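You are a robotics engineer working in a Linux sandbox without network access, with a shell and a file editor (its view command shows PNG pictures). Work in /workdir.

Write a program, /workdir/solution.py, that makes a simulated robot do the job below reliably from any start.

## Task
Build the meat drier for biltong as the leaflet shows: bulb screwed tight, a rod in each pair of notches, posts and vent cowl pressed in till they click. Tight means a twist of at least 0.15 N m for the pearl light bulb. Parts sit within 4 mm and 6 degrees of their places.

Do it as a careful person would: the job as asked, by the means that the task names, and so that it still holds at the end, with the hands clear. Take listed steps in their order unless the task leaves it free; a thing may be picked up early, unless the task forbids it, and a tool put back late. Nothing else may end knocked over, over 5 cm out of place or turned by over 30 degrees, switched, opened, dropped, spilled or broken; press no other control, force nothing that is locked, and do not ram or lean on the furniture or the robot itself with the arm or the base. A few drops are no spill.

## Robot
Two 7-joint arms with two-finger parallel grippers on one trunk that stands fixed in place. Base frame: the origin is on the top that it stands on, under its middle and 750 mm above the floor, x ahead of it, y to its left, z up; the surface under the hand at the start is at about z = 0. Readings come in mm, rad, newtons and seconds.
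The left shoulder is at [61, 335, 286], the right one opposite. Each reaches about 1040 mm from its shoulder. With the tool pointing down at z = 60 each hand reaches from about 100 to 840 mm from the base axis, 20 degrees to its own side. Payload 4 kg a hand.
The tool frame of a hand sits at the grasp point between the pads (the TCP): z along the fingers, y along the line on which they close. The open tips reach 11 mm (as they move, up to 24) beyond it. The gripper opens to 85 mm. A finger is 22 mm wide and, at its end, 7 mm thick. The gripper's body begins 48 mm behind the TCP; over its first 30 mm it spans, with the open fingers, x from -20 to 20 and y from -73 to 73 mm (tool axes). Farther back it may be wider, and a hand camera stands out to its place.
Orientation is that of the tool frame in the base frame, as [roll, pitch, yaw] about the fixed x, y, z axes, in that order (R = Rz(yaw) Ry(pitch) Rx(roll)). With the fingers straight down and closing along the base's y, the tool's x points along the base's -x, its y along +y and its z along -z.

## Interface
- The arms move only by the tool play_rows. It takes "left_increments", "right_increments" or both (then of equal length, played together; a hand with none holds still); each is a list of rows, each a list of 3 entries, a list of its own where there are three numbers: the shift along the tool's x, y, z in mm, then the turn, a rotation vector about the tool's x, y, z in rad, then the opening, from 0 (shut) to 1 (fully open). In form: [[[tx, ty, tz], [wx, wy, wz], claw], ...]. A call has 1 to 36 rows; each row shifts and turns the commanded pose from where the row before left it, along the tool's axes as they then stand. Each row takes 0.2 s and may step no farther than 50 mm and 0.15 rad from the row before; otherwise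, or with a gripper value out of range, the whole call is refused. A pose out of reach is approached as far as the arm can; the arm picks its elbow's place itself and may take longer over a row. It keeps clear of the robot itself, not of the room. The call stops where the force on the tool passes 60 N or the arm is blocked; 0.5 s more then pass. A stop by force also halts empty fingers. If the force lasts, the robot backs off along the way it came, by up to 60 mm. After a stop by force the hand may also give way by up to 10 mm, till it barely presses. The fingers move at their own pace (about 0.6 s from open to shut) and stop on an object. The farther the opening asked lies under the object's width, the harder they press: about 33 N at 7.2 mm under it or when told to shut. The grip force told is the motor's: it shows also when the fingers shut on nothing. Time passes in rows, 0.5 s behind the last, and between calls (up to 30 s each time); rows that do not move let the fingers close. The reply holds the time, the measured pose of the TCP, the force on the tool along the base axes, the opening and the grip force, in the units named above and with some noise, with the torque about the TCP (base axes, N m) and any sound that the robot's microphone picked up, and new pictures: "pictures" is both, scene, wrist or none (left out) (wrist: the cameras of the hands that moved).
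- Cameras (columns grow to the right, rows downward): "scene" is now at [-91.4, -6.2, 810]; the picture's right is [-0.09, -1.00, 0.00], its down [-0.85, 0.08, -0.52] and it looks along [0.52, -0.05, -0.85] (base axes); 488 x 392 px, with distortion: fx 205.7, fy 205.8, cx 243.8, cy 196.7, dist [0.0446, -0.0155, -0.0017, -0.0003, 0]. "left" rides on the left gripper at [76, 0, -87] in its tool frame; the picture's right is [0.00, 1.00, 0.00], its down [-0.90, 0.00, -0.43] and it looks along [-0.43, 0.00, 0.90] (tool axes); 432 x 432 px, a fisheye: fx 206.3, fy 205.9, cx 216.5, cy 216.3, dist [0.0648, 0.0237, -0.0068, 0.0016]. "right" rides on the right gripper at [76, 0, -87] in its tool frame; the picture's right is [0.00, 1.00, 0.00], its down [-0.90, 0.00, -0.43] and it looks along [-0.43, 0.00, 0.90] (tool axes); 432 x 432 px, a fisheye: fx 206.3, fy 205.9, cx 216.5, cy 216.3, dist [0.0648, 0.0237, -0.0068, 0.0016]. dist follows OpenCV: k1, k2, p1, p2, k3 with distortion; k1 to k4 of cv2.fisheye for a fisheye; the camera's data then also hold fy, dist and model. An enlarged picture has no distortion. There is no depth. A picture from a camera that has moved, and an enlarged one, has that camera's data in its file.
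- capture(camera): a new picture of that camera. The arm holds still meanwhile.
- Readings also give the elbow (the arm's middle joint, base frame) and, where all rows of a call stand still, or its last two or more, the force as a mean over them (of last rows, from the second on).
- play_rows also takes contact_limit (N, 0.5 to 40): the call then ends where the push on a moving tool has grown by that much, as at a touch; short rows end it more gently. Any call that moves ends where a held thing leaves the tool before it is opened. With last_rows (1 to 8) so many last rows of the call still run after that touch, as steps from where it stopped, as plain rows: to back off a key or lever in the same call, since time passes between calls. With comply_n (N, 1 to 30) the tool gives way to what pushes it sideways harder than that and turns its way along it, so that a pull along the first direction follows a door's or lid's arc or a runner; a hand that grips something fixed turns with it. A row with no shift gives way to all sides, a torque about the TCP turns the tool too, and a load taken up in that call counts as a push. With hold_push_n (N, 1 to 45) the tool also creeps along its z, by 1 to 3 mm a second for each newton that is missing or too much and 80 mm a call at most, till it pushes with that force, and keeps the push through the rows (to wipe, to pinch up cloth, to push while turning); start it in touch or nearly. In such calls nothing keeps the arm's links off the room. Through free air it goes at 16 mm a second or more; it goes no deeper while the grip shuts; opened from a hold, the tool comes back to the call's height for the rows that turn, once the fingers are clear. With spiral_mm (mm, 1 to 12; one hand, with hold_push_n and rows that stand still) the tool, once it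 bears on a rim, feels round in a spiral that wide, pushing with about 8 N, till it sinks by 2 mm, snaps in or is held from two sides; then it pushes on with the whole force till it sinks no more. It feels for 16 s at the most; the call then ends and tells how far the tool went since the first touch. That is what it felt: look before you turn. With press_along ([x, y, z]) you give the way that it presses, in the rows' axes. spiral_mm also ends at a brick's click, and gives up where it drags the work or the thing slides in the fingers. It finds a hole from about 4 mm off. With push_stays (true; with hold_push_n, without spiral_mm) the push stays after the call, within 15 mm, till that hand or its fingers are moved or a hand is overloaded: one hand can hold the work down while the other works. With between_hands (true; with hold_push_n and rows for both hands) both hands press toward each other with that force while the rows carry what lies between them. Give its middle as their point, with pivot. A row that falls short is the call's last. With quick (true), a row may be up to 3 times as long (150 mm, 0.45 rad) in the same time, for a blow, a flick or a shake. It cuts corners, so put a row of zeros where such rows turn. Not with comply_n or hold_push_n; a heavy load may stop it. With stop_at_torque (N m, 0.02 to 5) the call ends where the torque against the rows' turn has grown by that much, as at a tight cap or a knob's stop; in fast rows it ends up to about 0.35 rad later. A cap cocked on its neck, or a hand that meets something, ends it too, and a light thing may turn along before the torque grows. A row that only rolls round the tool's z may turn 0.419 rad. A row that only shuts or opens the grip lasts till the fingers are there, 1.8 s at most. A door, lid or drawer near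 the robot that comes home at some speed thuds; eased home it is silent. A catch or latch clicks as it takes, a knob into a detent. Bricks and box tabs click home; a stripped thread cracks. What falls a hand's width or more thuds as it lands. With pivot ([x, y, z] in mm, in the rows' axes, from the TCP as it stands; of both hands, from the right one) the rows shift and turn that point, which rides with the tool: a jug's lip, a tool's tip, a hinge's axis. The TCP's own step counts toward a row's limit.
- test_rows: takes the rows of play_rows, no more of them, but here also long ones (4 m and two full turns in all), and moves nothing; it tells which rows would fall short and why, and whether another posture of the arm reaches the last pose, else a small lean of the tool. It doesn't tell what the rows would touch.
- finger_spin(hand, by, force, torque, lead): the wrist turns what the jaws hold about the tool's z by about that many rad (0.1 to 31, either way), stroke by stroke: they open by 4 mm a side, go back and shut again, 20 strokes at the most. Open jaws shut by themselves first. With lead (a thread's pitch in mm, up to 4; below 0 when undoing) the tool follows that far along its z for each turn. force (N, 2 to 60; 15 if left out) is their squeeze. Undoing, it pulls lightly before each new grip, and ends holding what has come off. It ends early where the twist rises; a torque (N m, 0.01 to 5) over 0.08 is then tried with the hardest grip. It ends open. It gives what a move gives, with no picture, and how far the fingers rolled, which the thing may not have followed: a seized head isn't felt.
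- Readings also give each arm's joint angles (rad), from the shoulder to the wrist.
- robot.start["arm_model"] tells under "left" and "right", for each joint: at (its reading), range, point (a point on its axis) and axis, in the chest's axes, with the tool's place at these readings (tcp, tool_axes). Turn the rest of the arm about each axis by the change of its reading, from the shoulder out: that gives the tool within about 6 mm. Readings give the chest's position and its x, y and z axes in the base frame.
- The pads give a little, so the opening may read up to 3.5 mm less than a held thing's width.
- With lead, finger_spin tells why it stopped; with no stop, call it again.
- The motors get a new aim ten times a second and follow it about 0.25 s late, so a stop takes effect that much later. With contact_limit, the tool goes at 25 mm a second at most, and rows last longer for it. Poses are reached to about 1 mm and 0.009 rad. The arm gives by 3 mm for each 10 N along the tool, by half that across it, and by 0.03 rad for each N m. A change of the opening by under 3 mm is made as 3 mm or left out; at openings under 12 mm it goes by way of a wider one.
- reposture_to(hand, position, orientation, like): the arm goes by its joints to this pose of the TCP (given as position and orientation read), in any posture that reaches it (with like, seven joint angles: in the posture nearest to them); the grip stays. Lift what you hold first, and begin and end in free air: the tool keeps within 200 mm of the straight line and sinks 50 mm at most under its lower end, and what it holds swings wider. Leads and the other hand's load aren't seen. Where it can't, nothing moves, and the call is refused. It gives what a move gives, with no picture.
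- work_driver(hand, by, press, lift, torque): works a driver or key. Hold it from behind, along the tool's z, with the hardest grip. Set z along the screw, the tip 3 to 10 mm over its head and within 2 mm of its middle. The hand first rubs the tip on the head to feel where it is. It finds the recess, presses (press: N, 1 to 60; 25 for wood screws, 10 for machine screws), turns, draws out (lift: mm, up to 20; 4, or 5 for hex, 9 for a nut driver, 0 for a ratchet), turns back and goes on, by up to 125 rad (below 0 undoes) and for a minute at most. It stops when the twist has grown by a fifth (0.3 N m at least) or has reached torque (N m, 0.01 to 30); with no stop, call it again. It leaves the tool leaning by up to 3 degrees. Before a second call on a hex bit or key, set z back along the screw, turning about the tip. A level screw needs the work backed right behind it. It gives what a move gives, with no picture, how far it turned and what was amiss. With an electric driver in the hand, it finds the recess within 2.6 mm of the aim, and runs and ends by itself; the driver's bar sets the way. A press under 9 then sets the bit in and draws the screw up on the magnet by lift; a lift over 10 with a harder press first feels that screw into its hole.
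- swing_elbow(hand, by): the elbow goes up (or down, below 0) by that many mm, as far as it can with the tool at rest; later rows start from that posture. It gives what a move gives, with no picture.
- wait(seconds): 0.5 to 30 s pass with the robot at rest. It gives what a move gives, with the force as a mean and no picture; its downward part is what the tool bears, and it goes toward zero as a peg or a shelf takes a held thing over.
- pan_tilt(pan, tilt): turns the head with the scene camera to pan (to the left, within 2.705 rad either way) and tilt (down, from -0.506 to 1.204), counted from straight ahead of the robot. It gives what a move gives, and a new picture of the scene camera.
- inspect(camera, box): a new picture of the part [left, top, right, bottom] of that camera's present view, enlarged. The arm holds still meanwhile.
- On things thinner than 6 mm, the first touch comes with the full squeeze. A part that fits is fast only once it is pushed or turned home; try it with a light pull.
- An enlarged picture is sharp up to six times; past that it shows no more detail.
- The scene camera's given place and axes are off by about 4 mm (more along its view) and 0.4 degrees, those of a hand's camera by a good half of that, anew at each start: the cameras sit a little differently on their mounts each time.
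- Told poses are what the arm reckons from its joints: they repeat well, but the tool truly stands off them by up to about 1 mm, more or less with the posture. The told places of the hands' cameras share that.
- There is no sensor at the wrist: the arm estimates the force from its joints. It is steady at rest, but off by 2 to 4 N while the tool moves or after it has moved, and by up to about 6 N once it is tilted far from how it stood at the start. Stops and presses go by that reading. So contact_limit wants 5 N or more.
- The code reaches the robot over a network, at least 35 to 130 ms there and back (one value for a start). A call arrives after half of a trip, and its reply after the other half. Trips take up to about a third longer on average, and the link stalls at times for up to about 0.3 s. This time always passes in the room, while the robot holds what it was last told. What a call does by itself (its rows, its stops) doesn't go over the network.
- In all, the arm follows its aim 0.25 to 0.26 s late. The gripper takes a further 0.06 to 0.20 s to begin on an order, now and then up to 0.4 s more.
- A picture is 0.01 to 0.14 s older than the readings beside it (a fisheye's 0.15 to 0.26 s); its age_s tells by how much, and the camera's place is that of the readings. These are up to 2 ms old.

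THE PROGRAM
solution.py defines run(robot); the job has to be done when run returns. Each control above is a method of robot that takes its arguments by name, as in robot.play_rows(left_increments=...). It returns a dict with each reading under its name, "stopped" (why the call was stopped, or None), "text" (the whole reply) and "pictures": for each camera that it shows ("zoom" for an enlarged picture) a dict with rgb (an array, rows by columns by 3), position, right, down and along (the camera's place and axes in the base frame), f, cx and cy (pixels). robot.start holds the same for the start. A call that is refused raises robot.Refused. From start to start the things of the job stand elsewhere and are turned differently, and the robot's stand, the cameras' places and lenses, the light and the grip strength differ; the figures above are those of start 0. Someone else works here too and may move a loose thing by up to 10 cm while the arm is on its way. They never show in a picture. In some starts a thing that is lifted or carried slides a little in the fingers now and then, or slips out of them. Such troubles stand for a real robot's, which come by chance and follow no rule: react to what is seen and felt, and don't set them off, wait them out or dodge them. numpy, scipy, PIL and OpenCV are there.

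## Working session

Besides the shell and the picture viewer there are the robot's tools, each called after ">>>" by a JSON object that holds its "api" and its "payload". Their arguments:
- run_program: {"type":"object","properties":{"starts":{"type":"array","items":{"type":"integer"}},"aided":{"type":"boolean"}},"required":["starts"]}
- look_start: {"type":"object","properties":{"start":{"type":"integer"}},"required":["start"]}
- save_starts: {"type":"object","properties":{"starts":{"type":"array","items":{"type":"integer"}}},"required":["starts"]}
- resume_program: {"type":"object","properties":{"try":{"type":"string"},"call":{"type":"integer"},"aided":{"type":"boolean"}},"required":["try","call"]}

Start 0 reads:
t: 0.0
left_position: [446.4, 111.2, 312.9]
left_orientation: [-3.141, 0.002, 3.142]
left_wrist_force: [0.0, 0.0, 0.0]
left_moment: [0.0, 0.0, 0.0]
left_grip_width: 85.3
left_grip_force: 0.1
left_joint angles: [0.117, 0.389, -0.592, 1.424, 0.218, 1.393, 2.429]
left_elbow: [216.0, 318.0, 677.0]
right_position: [467.7, -276.6, 289.0]
right_orientation: [-3.141, 0.002, -3.141]
right_wrist_force: [0.0, 0.0, 0.0]
right_moment: [0.0, 0.0, 0.0]
right_grip_width: 85.3
right_grip_force: 0.1
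right_joint angles: [-0.672, 0.572, -1.304, 1.58, 0.559, 1.419, 2.463]
right_elbow: [228.9, -477.1, 643.1]
chest position: [-0.2, -0.1, 285.9]
chest axes: [[1.0, 0.0004, 0.0], [-0.0004, 1.0, 0.0], [0.0, 0.0, 1.0]]
head pan, tilt: [-0.089, 1.023]
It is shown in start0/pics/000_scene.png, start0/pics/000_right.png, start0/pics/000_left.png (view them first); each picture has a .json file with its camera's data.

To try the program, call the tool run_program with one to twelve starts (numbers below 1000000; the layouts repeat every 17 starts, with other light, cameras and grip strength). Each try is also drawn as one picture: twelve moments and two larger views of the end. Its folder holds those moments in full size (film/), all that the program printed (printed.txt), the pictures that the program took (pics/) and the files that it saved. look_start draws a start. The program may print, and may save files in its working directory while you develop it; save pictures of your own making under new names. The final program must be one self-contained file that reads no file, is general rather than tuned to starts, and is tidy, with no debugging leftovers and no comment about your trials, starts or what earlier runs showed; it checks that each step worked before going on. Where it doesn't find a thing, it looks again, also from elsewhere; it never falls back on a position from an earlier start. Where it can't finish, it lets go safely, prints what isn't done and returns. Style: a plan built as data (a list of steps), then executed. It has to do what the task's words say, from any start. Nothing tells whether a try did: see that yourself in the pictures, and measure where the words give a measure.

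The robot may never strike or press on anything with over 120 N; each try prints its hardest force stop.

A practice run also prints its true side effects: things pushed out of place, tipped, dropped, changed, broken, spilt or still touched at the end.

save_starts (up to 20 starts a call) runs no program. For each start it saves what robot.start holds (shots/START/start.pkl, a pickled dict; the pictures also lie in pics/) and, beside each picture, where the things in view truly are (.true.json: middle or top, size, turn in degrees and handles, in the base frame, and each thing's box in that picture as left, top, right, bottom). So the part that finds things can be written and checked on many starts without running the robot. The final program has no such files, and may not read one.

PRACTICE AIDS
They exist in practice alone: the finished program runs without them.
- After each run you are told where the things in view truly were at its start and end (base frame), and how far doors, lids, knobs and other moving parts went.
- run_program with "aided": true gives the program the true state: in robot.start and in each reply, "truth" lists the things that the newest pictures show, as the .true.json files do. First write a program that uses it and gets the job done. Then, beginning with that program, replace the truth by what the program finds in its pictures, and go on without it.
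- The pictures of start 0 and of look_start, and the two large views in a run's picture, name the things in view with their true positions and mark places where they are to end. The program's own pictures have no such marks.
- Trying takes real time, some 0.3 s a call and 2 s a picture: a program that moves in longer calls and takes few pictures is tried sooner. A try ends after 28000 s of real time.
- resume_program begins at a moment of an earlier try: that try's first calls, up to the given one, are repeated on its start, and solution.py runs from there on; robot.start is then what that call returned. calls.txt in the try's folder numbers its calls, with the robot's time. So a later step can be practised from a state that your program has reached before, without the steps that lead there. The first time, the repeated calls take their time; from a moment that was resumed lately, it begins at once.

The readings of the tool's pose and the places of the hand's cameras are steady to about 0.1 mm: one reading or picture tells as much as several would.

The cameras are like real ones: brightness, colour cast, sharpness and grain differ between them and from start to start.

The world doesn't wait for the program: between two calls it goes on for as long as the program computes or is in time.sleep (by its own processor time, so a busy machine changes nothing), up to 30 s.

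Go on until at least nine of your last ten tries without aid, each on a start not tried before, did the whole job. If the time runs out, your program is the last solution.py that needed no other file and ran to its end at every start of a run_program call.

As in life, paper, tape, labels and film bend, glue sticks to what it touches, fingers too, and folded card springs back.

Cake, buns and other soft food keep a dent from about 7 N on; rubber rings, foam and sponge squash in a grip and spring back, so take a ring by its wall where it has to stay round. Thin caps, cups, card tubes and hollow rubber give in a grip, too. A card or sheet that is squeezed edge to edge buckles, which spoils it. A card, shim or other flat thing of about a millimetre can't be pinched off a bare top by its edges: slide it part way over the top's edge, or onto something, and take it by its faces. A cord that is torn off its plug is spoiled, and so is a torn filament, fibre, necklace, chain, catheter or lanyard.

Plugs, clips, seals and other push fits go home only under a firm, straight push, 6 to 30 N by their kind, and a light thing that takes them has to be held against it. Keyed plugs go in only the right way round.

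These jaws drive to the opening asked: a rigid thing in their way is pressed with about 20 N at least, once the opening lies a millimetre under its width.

```bash
cd /workdir; ls -laR . | head -60; for f in start0/pics/*.json; do echo $f; cat $f; echo; done; nproc; free -g; python3 -c "import cv2, scipy, numpy, PIL; print(cv2.__version__, scipy.__version__, numpy.__version__, PIL.__version__)"
```

```text
.:
total 16
drwxr-xr-x  4 agent agent 4096 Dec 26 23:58 .
drwxr-xr-x 22 root  root  4096 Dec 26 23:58 ..
drwxr-xr-x  2 agent agent 4096 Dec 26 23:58 pics
drwxr-xr-x  3 agent agent 4096 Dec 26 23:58 start0

./pics:
total 8
drwxr-xr-x 2 agent agent 4096 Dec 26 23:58 .
drwxr-xr-x 4 agent agent 4096 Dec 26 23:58 ..

./start0:
total 12
drwxr-xr-x 3 agent agent 4096 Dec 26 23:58 .
drwxr-xr-x 4 agent agent 4096 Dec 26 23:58 ..
drwxr-xr-x 2 agent agent 4096 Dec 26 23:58 pics

./start0/pics:
total 924
drwxr-xr-x 2 agent agent   4096 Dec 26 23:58 .
drwxr-xr-x 3 agent agent   4096 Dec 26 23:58 ..
-rw-r--r-- 1 agent agent    265 Jan  1  1970 000_left.json
-rw-r--r-- 1 agent agent 302622 Jan  1  1970 000_left.png
-rw-r--r-- 1 agent agent    270 Jan  1  1970 000_right.json
-rw-r--r-- 1 agent agent 285558 Jan  1  1970 000_right.png
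-rw-r--r-- 1 agent agent    272 Jan  1  1970 000_scene.json
-rw-r--r-- 1 agent agent 331789 Jan  1  1970 000_scene.png
start0/pics/000_left.json
{"position": [370.1, 111.7, 399.7], "right": [0.001, 1.0, 0.0009], "down": [0.9023, -0.0013, 0.431], "along": [0.431, 0.0004, -0.9023], "f": 206.3, "cx": 216.5, "cy": 216.3, "fy": 205.9, "dist": [0.0648, 0.0237, -0.0068, 0.0016], "model": "fisheye", "age_s": 0.239}
start0/pics/000_right.json
{"position": [392.4, -276.3, 375.3], "right": [0.0016, 1.0, 0.0002], "down": [0.9024, -0.0015, 0.4311], "along": [0.4311, -0.0004, -0.9024], "f": 206.3, "cx": 216.5, "cy": 216.3, "fy": 205.9, "dist": [0.0648, 0.0237, -0.0068, 0.0016], "model": "fisheye", "age_s": 0.209}
start0/pics/000_scene.json
{"position": [-91.4, -6.2, 810.0], "right": [-0.0893, -0.996, 0.0], "down": [-0.85, 0.0762, -0.5213], "along": [0.5192, -0.0466, -0.8534], "f": 205.7, "cx": 243.8, "cy": 196.7, "fy": 205.8, "dist": [0.0446, -0.0155, -0.0017, -0.0003, 0], "model": "radial", "age_s": 0.056}
2
               total        used        free      shared  buff/cache   available
Mem:               3           0           3           0           0           3
Swap:              0           0           0
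4.12.0 1.16.1 2.3.5 12.3.0
```

View /workdir/start0/pics/000_scene.png

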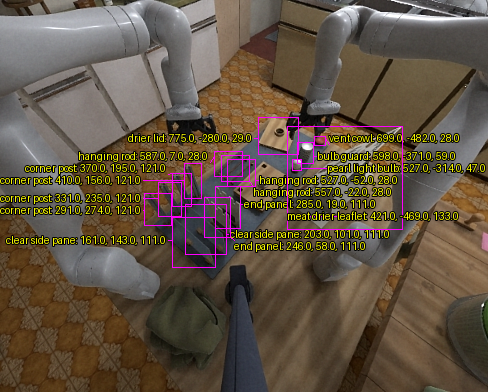

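View /workdir/start0/pics/000_right.png

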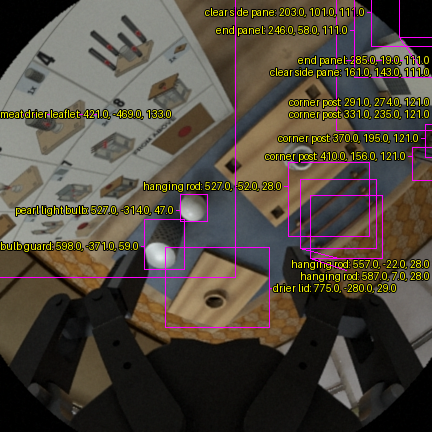

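View /workdir/start0/pics/000_left.png

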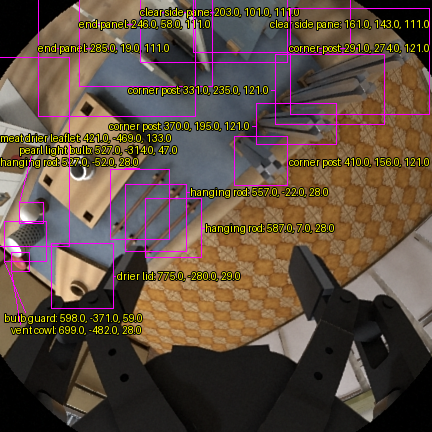

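>>> {"api": "save_starts", "payload": {"starts": [0,1,2,3,4,5,6,7,8,9,10,11,12,13,14,15,16]}}

```text
shots/0: start.pkl, pics/000_scene.true.json, pics/000_right.true.json, pics/000_left.true.json
shots/1: start.pkl, pics/000_scene.true.json, pics/000_right.true.json, pics/000_left.true.json
shots/2: start.pkl, pics/000_scene.true.json, pics/000_right.true.json, pics/000_left.true.json
shots/3: start.pkl, pics/000_scene.true.json, pics/000_right.true.json, pics/000_left.true.json
shots/4: start.pkl, pics/000_scene.true.json, pics/000_right.true.json, pics/000_left.true.json
shots/5: start.pkl, pics/000_scene.true.json, pics/000_right.true.json, pics/000_left.true.json
shots/6: start.pkl, pics/000_scene.true.json, pics/000_right.true.json, pics/000_left.true.json
shots/7: start.pkl, pics/000_scene.true.json, pics/000_right.true.json, pics/000_left.true.json
shots/8: start.pkl, pics/000_scene.true.json, pics/000_right.true.json, pics/000_left.true.json
shots/9: start.pkl, pics/000_scene.true.json, pics/000_right.true.json, pics/000_left.true.json
shots/10: start.pkl, pics/000_scene.true.json, pics/000_right.true.json, pics/000_left.true.json
shots/11: start.pkl, pics/000_scene.true.json, pics/000_right.true.json, pics/000_left.true.json
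shots/12: start.pkl, pics/000_scene.true.json, pics/000_right.true.json, pics/000_left.true.json
shots/13: start.pkl, pics/000_scene.true.json, pics/000_right.true.json, pics/000_left.true.json
shots/14: start.pkl, pics/000_scene.true.json, pics/000_right.true.json, pics/000_left.true.json
shots/15: start.pkl, pics/000_scene.true.json, pics/000_right.true.json, pics/000_left.true.json
shots/16: start.pkl, pics/000_scene.true.json, pics/000_right.true.json, pics/000_left.true.json
```

```bash
cd /workdir; ls shots/0 shots/0/pics; cat shots/0/pics/000_scene.true.json; echo; python3 -c "
import pickle
d=pickle.load(open('shots/0/start.pkl','rb'))
for k,v in d.items():
    if k=='pictures':
        for c,p in v.items(): print(c,{a:(b if a!='rgb' else b.shape) for a,b in p.items()})
    else: print(k,repr(v))
"
```

```text
shots/0:
pics
start.pkl

shots/0/pics:
000_left.json
000_left.png
000_left.true.json
000_right.json
000_right.png
000_right.true.json
000_scene.json
000_scene.png
000_scene.true.json
{"time_s": 0.0, "things": [{"name": "bulb guard", "centre": [598.0, -371.0, 59.0], "size": [57.0, 57.0, 94.0], "yaw": 135.0, "tilt": 0, "foot_top_z": [12.0, 106.0], "box": [297, 142, 313, 163]}, {"name": "end panel", "centre": [285.0, 19.0, 111.0], "size": [3.0, 110.0, 198.0], "yaw": 135.0, "tilt": 2, "foot_top_z": [12.0, 210.0], "box": [215, 186, 240, 228]}, {"name": "clear side pane", "centre": [203.0, 101.0, 111.0], "size": [3.0, 170.0, 198.0], "yaw": 135.0, "tilt": 2, "foot_top_z": [12.0, 210.0], "box": [185, 204, 226, 254]}, {"name": "end panel", "centre": [246.0, 58.0, 111.0], "size": [3.0, 110.0, 198.0], "yaw": 135.0, "tilt": 2, "foot_top_z": [12.0, 210.0], "box": [204, 197, 230, 237]}, {"name": "clear side pane", "centre": [161.0, 143.0, 111.0], "size": [3.0, 170.0, 198.0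], "yaw": 135.0, "tilt": 2, "foot_top_z": [12.0, 210.0], "box": [172, 217, 215, 267]}, {"name": "hanging rod", "centre": [527.0, -52.0, 28.0], "size": [204.0, 8.0, 8.0], "yaw": 135.0, "tilt": 15, "foot_top_z": [23.0, 33.0], "box": [227, 159, 255, 186]}, {"name": "hanging rod", "centre": [557.0, -22.0, 28.0], "size": [204.0, 8.0, 8.0], "yaw": 135.0, "tilt": 15, "foot_top_z": [23.0, 33.0], "box": [221, 155, 249, 181]}, {"name": "hanging rod", "centre": [587.0, 7.0, 28.0], "size": [204.0, 8.0, 8.0], "yaw": 135.0, "tilt": 15, "foot_top_z": [23.0, 33.0], "box": [214, 151, 242, 176]}, {"name": "drier lid", "centre": [775.0, -280.0, 29.0], "size": [224.0, 164.0, 33.0], "yaw": 153.0, "tilt": 0, "foot_top_z": [12.0, 45.0], "box": [258, 117, 298, 154]}, {"name": "pearl light bulb", "centre": [527.0, -314.0, 47.0], "size": [45.0, 45.0, 70.0], "yaw": 135.0, "tilt": 0, "foot_top_z": [12.0, 82.0], "box": [292, 159, 301, 170]}, {"name": "corner post", "centre": [410.0, 156.0, 121.0], "size": [20.0, 20.0, 218.0], "yaw": 135.0, "tilt": 0, "foot_top_z": [12.0, 230.0], "box": [184, 163, 201, 198]}, {"name": "corner post", "centre": [370.0, 195.0, 121.0], "size": [20.0, 20.0, 218.0], "yaw": 135.0, "tilt": 0, "foot_top_z": [12.0, 230.0], "box": [172, 173, 191, 206]}, {"name": "corner post", "centre": [331.0, 235.0, 121.0], "size": [20.0, 20.0, 218.0], "yaw": 135.0, "tilt": 0, "foot_top_z": [12.0, 230.0], "box": [158, 182, 181, 216]}, {"name": "corner post", "centre": [291.0, 274.0, 121.0], "size": [20.0, 20.0, 218.0], "yaw": 135.0, "tilt": 0, "foot_top_z": [12.0, 230.0], "box": [144, 193, 171, 225]}, {"name": "vent cowl", "centre": [699.0, -482.0, 28.0], "size": [56.0, 56.0, 31.0], "yaw": 77.0, "tilt": 0, "foot_top_z": [12.0, 43.0], "box": [314, 136, 325, 145]}, {"name": "meat drier leaflet",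 "centre": [421.0, -469.0, 133.0], "size": [420.0, 193.0, 265.0], "yaw": 127.0, "tilt": 0, "foot_top_z": [0.0, 265.0], "box": [287, 126, 402, 229]}]}
stopped None
text 't: 0.0\nleft_position: [446.4, 111.2, 312.9]\nleft_orientation: [-3.141, 0.002, 3.142]\nleft_wrist_force: [0.0, 0.0, 0.0]\nleft_moment: [0.0, 0.0, 0.0]\nleft_grip_width: 85.3\nleft_grip_force: 0.1\nleft_joint angles: [0.117, 0.389, -0.592, 1.424, 0.218, 1.393, 2.429]\nleft_elbow: [216.0, 318.0, 677.0]\nright_position: [467.7, -276.6, 289.0]\nright_orientation: [-3.141, 0.002, -3.141]\nright_wrist_force: [0.0, 0.0, 0.0]\nright_moment: [0.0, 0.0, 0.0]\nright_grip_width: 85.3\nright_grip_force: 0.1\nright_joint angles: [-0.672, 0.572, -1.304, 1.58, 0.559, 1.419, 2.463]\nright_elbow: [228.9, -477.1, 643.1]\nchest position: [-0.2, -0.1, 285.9]\nchest axes: [[1.0, 0.0004, 0.0], [-0.0004, 1.0, 0.0], [0.0, 0.0, 1.0]]\nhead pan, tilt: [-0.089, 1.023]'
t 0.0
left_position [446.4, 111.2, 312.9]
left_orientation [-3.141, 0.002, 3.142]
left_wrist_force [0.0, 0.0, 0.0]
left_moment [0.0, 0.0, 0.0]
left_grip_width 85.3
left_grip_force 0.1
left_joint angles [0.117, 0.389, -0.592, 1.424, 0.218, 1.393, 2.429]
left_elbow [216.0, 318.0, 677.0]
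right_position [467.7, -276.6, 289.0]
right_orientation [-3.141, 0.002, -3.141]
right_wrist_force [0.0, 0.0, 0.0]
right_moment [0.0, 0.0, 0.0]
right_grip_width 85.3
right_grip_force 0.1
right_joint angles [-0.672, 0.572, -1.304, 1.58, 0.559, 1.419, 2.463]
right_elbow [228.9, -477.1, 643.1]
chest position [-0.2, -0.1, 285.9]
chest axes [[1.0, 0.0004, 0.0], [-0.0004, 1.0, 0.0], [0.0, 0.0, 1.0]]
head pan, tilt [-0.089, 1.023]
scene {'position': array([-91.4,  -6.2, 810. ]), 'right': array([-0.0893, -0.996 ,  0.    ]), 'down': array([-0.85  ,  0.0762, -0.5213]), 'along': array([ 0.5192, -0.0466, -0.8534]), 'f': 205.7, 'cx': 243.8, 'cy': 196.7, 'fy': 205.8, 'dist': array([ 0.0446, -0.0155, -0.0017, -0.0003,  0.    ]), 'model': 'radial', 'age_s': 0.056, 'rgb': (392, 488, 3)}
right {'position': array([ 392.4, -276.3,  375.3]), 'right': array([1.6e-03, 1.0e+00, 2.0e-04]), 'down': array([ 0.9024, -0.0015,  0.4311]), 'along': array([ 4.311e-01, -4.000e-04, -9.024e-01]), 'f': 206.3, 'cx': 216.5, 'cy': 216.3, 'fy': 205.9, 'dist': array([ 0.0648,  0.0237, -0.0068,  0.0016]), 'model': 'fisheye', 'age_s': 0.209, 'rgb': (432, 432, 3)}
left {'position': array([370.1, 111.7, 399.7]), 'right': array([1.e-03, 1.e+00, 9.e-04]), 'down': array([ 0.9023, -0.0013,  0.431 ]), 'along': array([ 4.310e-01,  4.000e-04, -9.023e-01]), 'f': 206.3, 'cx': 216.5, 'cy': 216.3, 'fy': 205.9, 'dist': array([ 0.0648,  0.0237, -0.0068,  0.0016]), 'model': 'fisheye', 'age_s': 0.239, 'rgb': (432, 432, 3)}
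arm_model {'left': {'at': [0.11659, 0.38868, -0.59167, 1.42506, 0.21729, 1.3926, 2.42932], 'range': [[-3.05433, 3.05433], [-2.19911, 2.19911], [-3.05433, 3.05433], [0.03491, 2.53073], [-3.05433, 3.05433], [-2.04204, 2.04204], [-3.05433, 3.05433]], 'point': [[60.0, 330.0, -128.3], [60.6, 335.3, 0.0], [140.6, 332.4, 194.7], [215.9, 318.2, 390.7], [367.3, 179.4, 355.2], [446.2, 111.1, 336.5], [446.2, 111.1, 169.0]], 'axis': [[0.0, 0.0, -1.0], [0.1164, 0.9932, 0.0], [0.3765, -0.0441, 0.9254], [0.6092, 0.7643, -0.2114], [0.7453, -0.6429, -0.1768], [0.6533, 0.7571, 0.0009], [0.0009, 0.0004, -1.0]], 'slides': [False, False, False, False, False, False, False], 'tcp': [446.3, 111.1, 27.0], 'tool_axes': [[-1.0, -0.0004, -0.0009], [-0.0004, 1.0, 0.0004], [0.0009, 0.0004, -1.0]]}, 'right': {'at': [-0.67125, 0.57334, -1.30359, 1.58022, 0.55851, 1.41808, 2.46266], 'range': [[-3.05433, 3.05433], [-2.19911, 2.19911], [-3.05433, 3.05433], [0.03491, 2.53073], [-3.05433, 3.05433], [-2.04204, 2.04204], [-3.05433, 3.05433]], 'point': [[60.0, -330.0, -128.3], [56.7, -334.2, 0.0], [142.0, -410.2, 176.8], [228.4, -476.6, 356.9], [385.8, -342.8, 328.7], [467.2, -276.9, 312.7], [467.3, -276.8, 145.2]], 'axis': [[0.0, 0.0, 1.0], [0.622, 0.783, 0.0], [-0.4247, 0.3374, -0.8401], [-0.4703, 0.7108, 0.5232], [-0.7696, -0.6204, 0.1511], [-0.6277, 0.7784, -0.0008], [-0.0013, 0.0, 1.0]], 'slides': [False, False, False, False, False, False, False], 'tcp': [467.5, -276.8, 3.2], 'tool_axes': [[-1.0, 0.0003, -0.0013], [0.0003, 1.0, 0.0], [0.0013, 0.0, -1.0]]}}
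```

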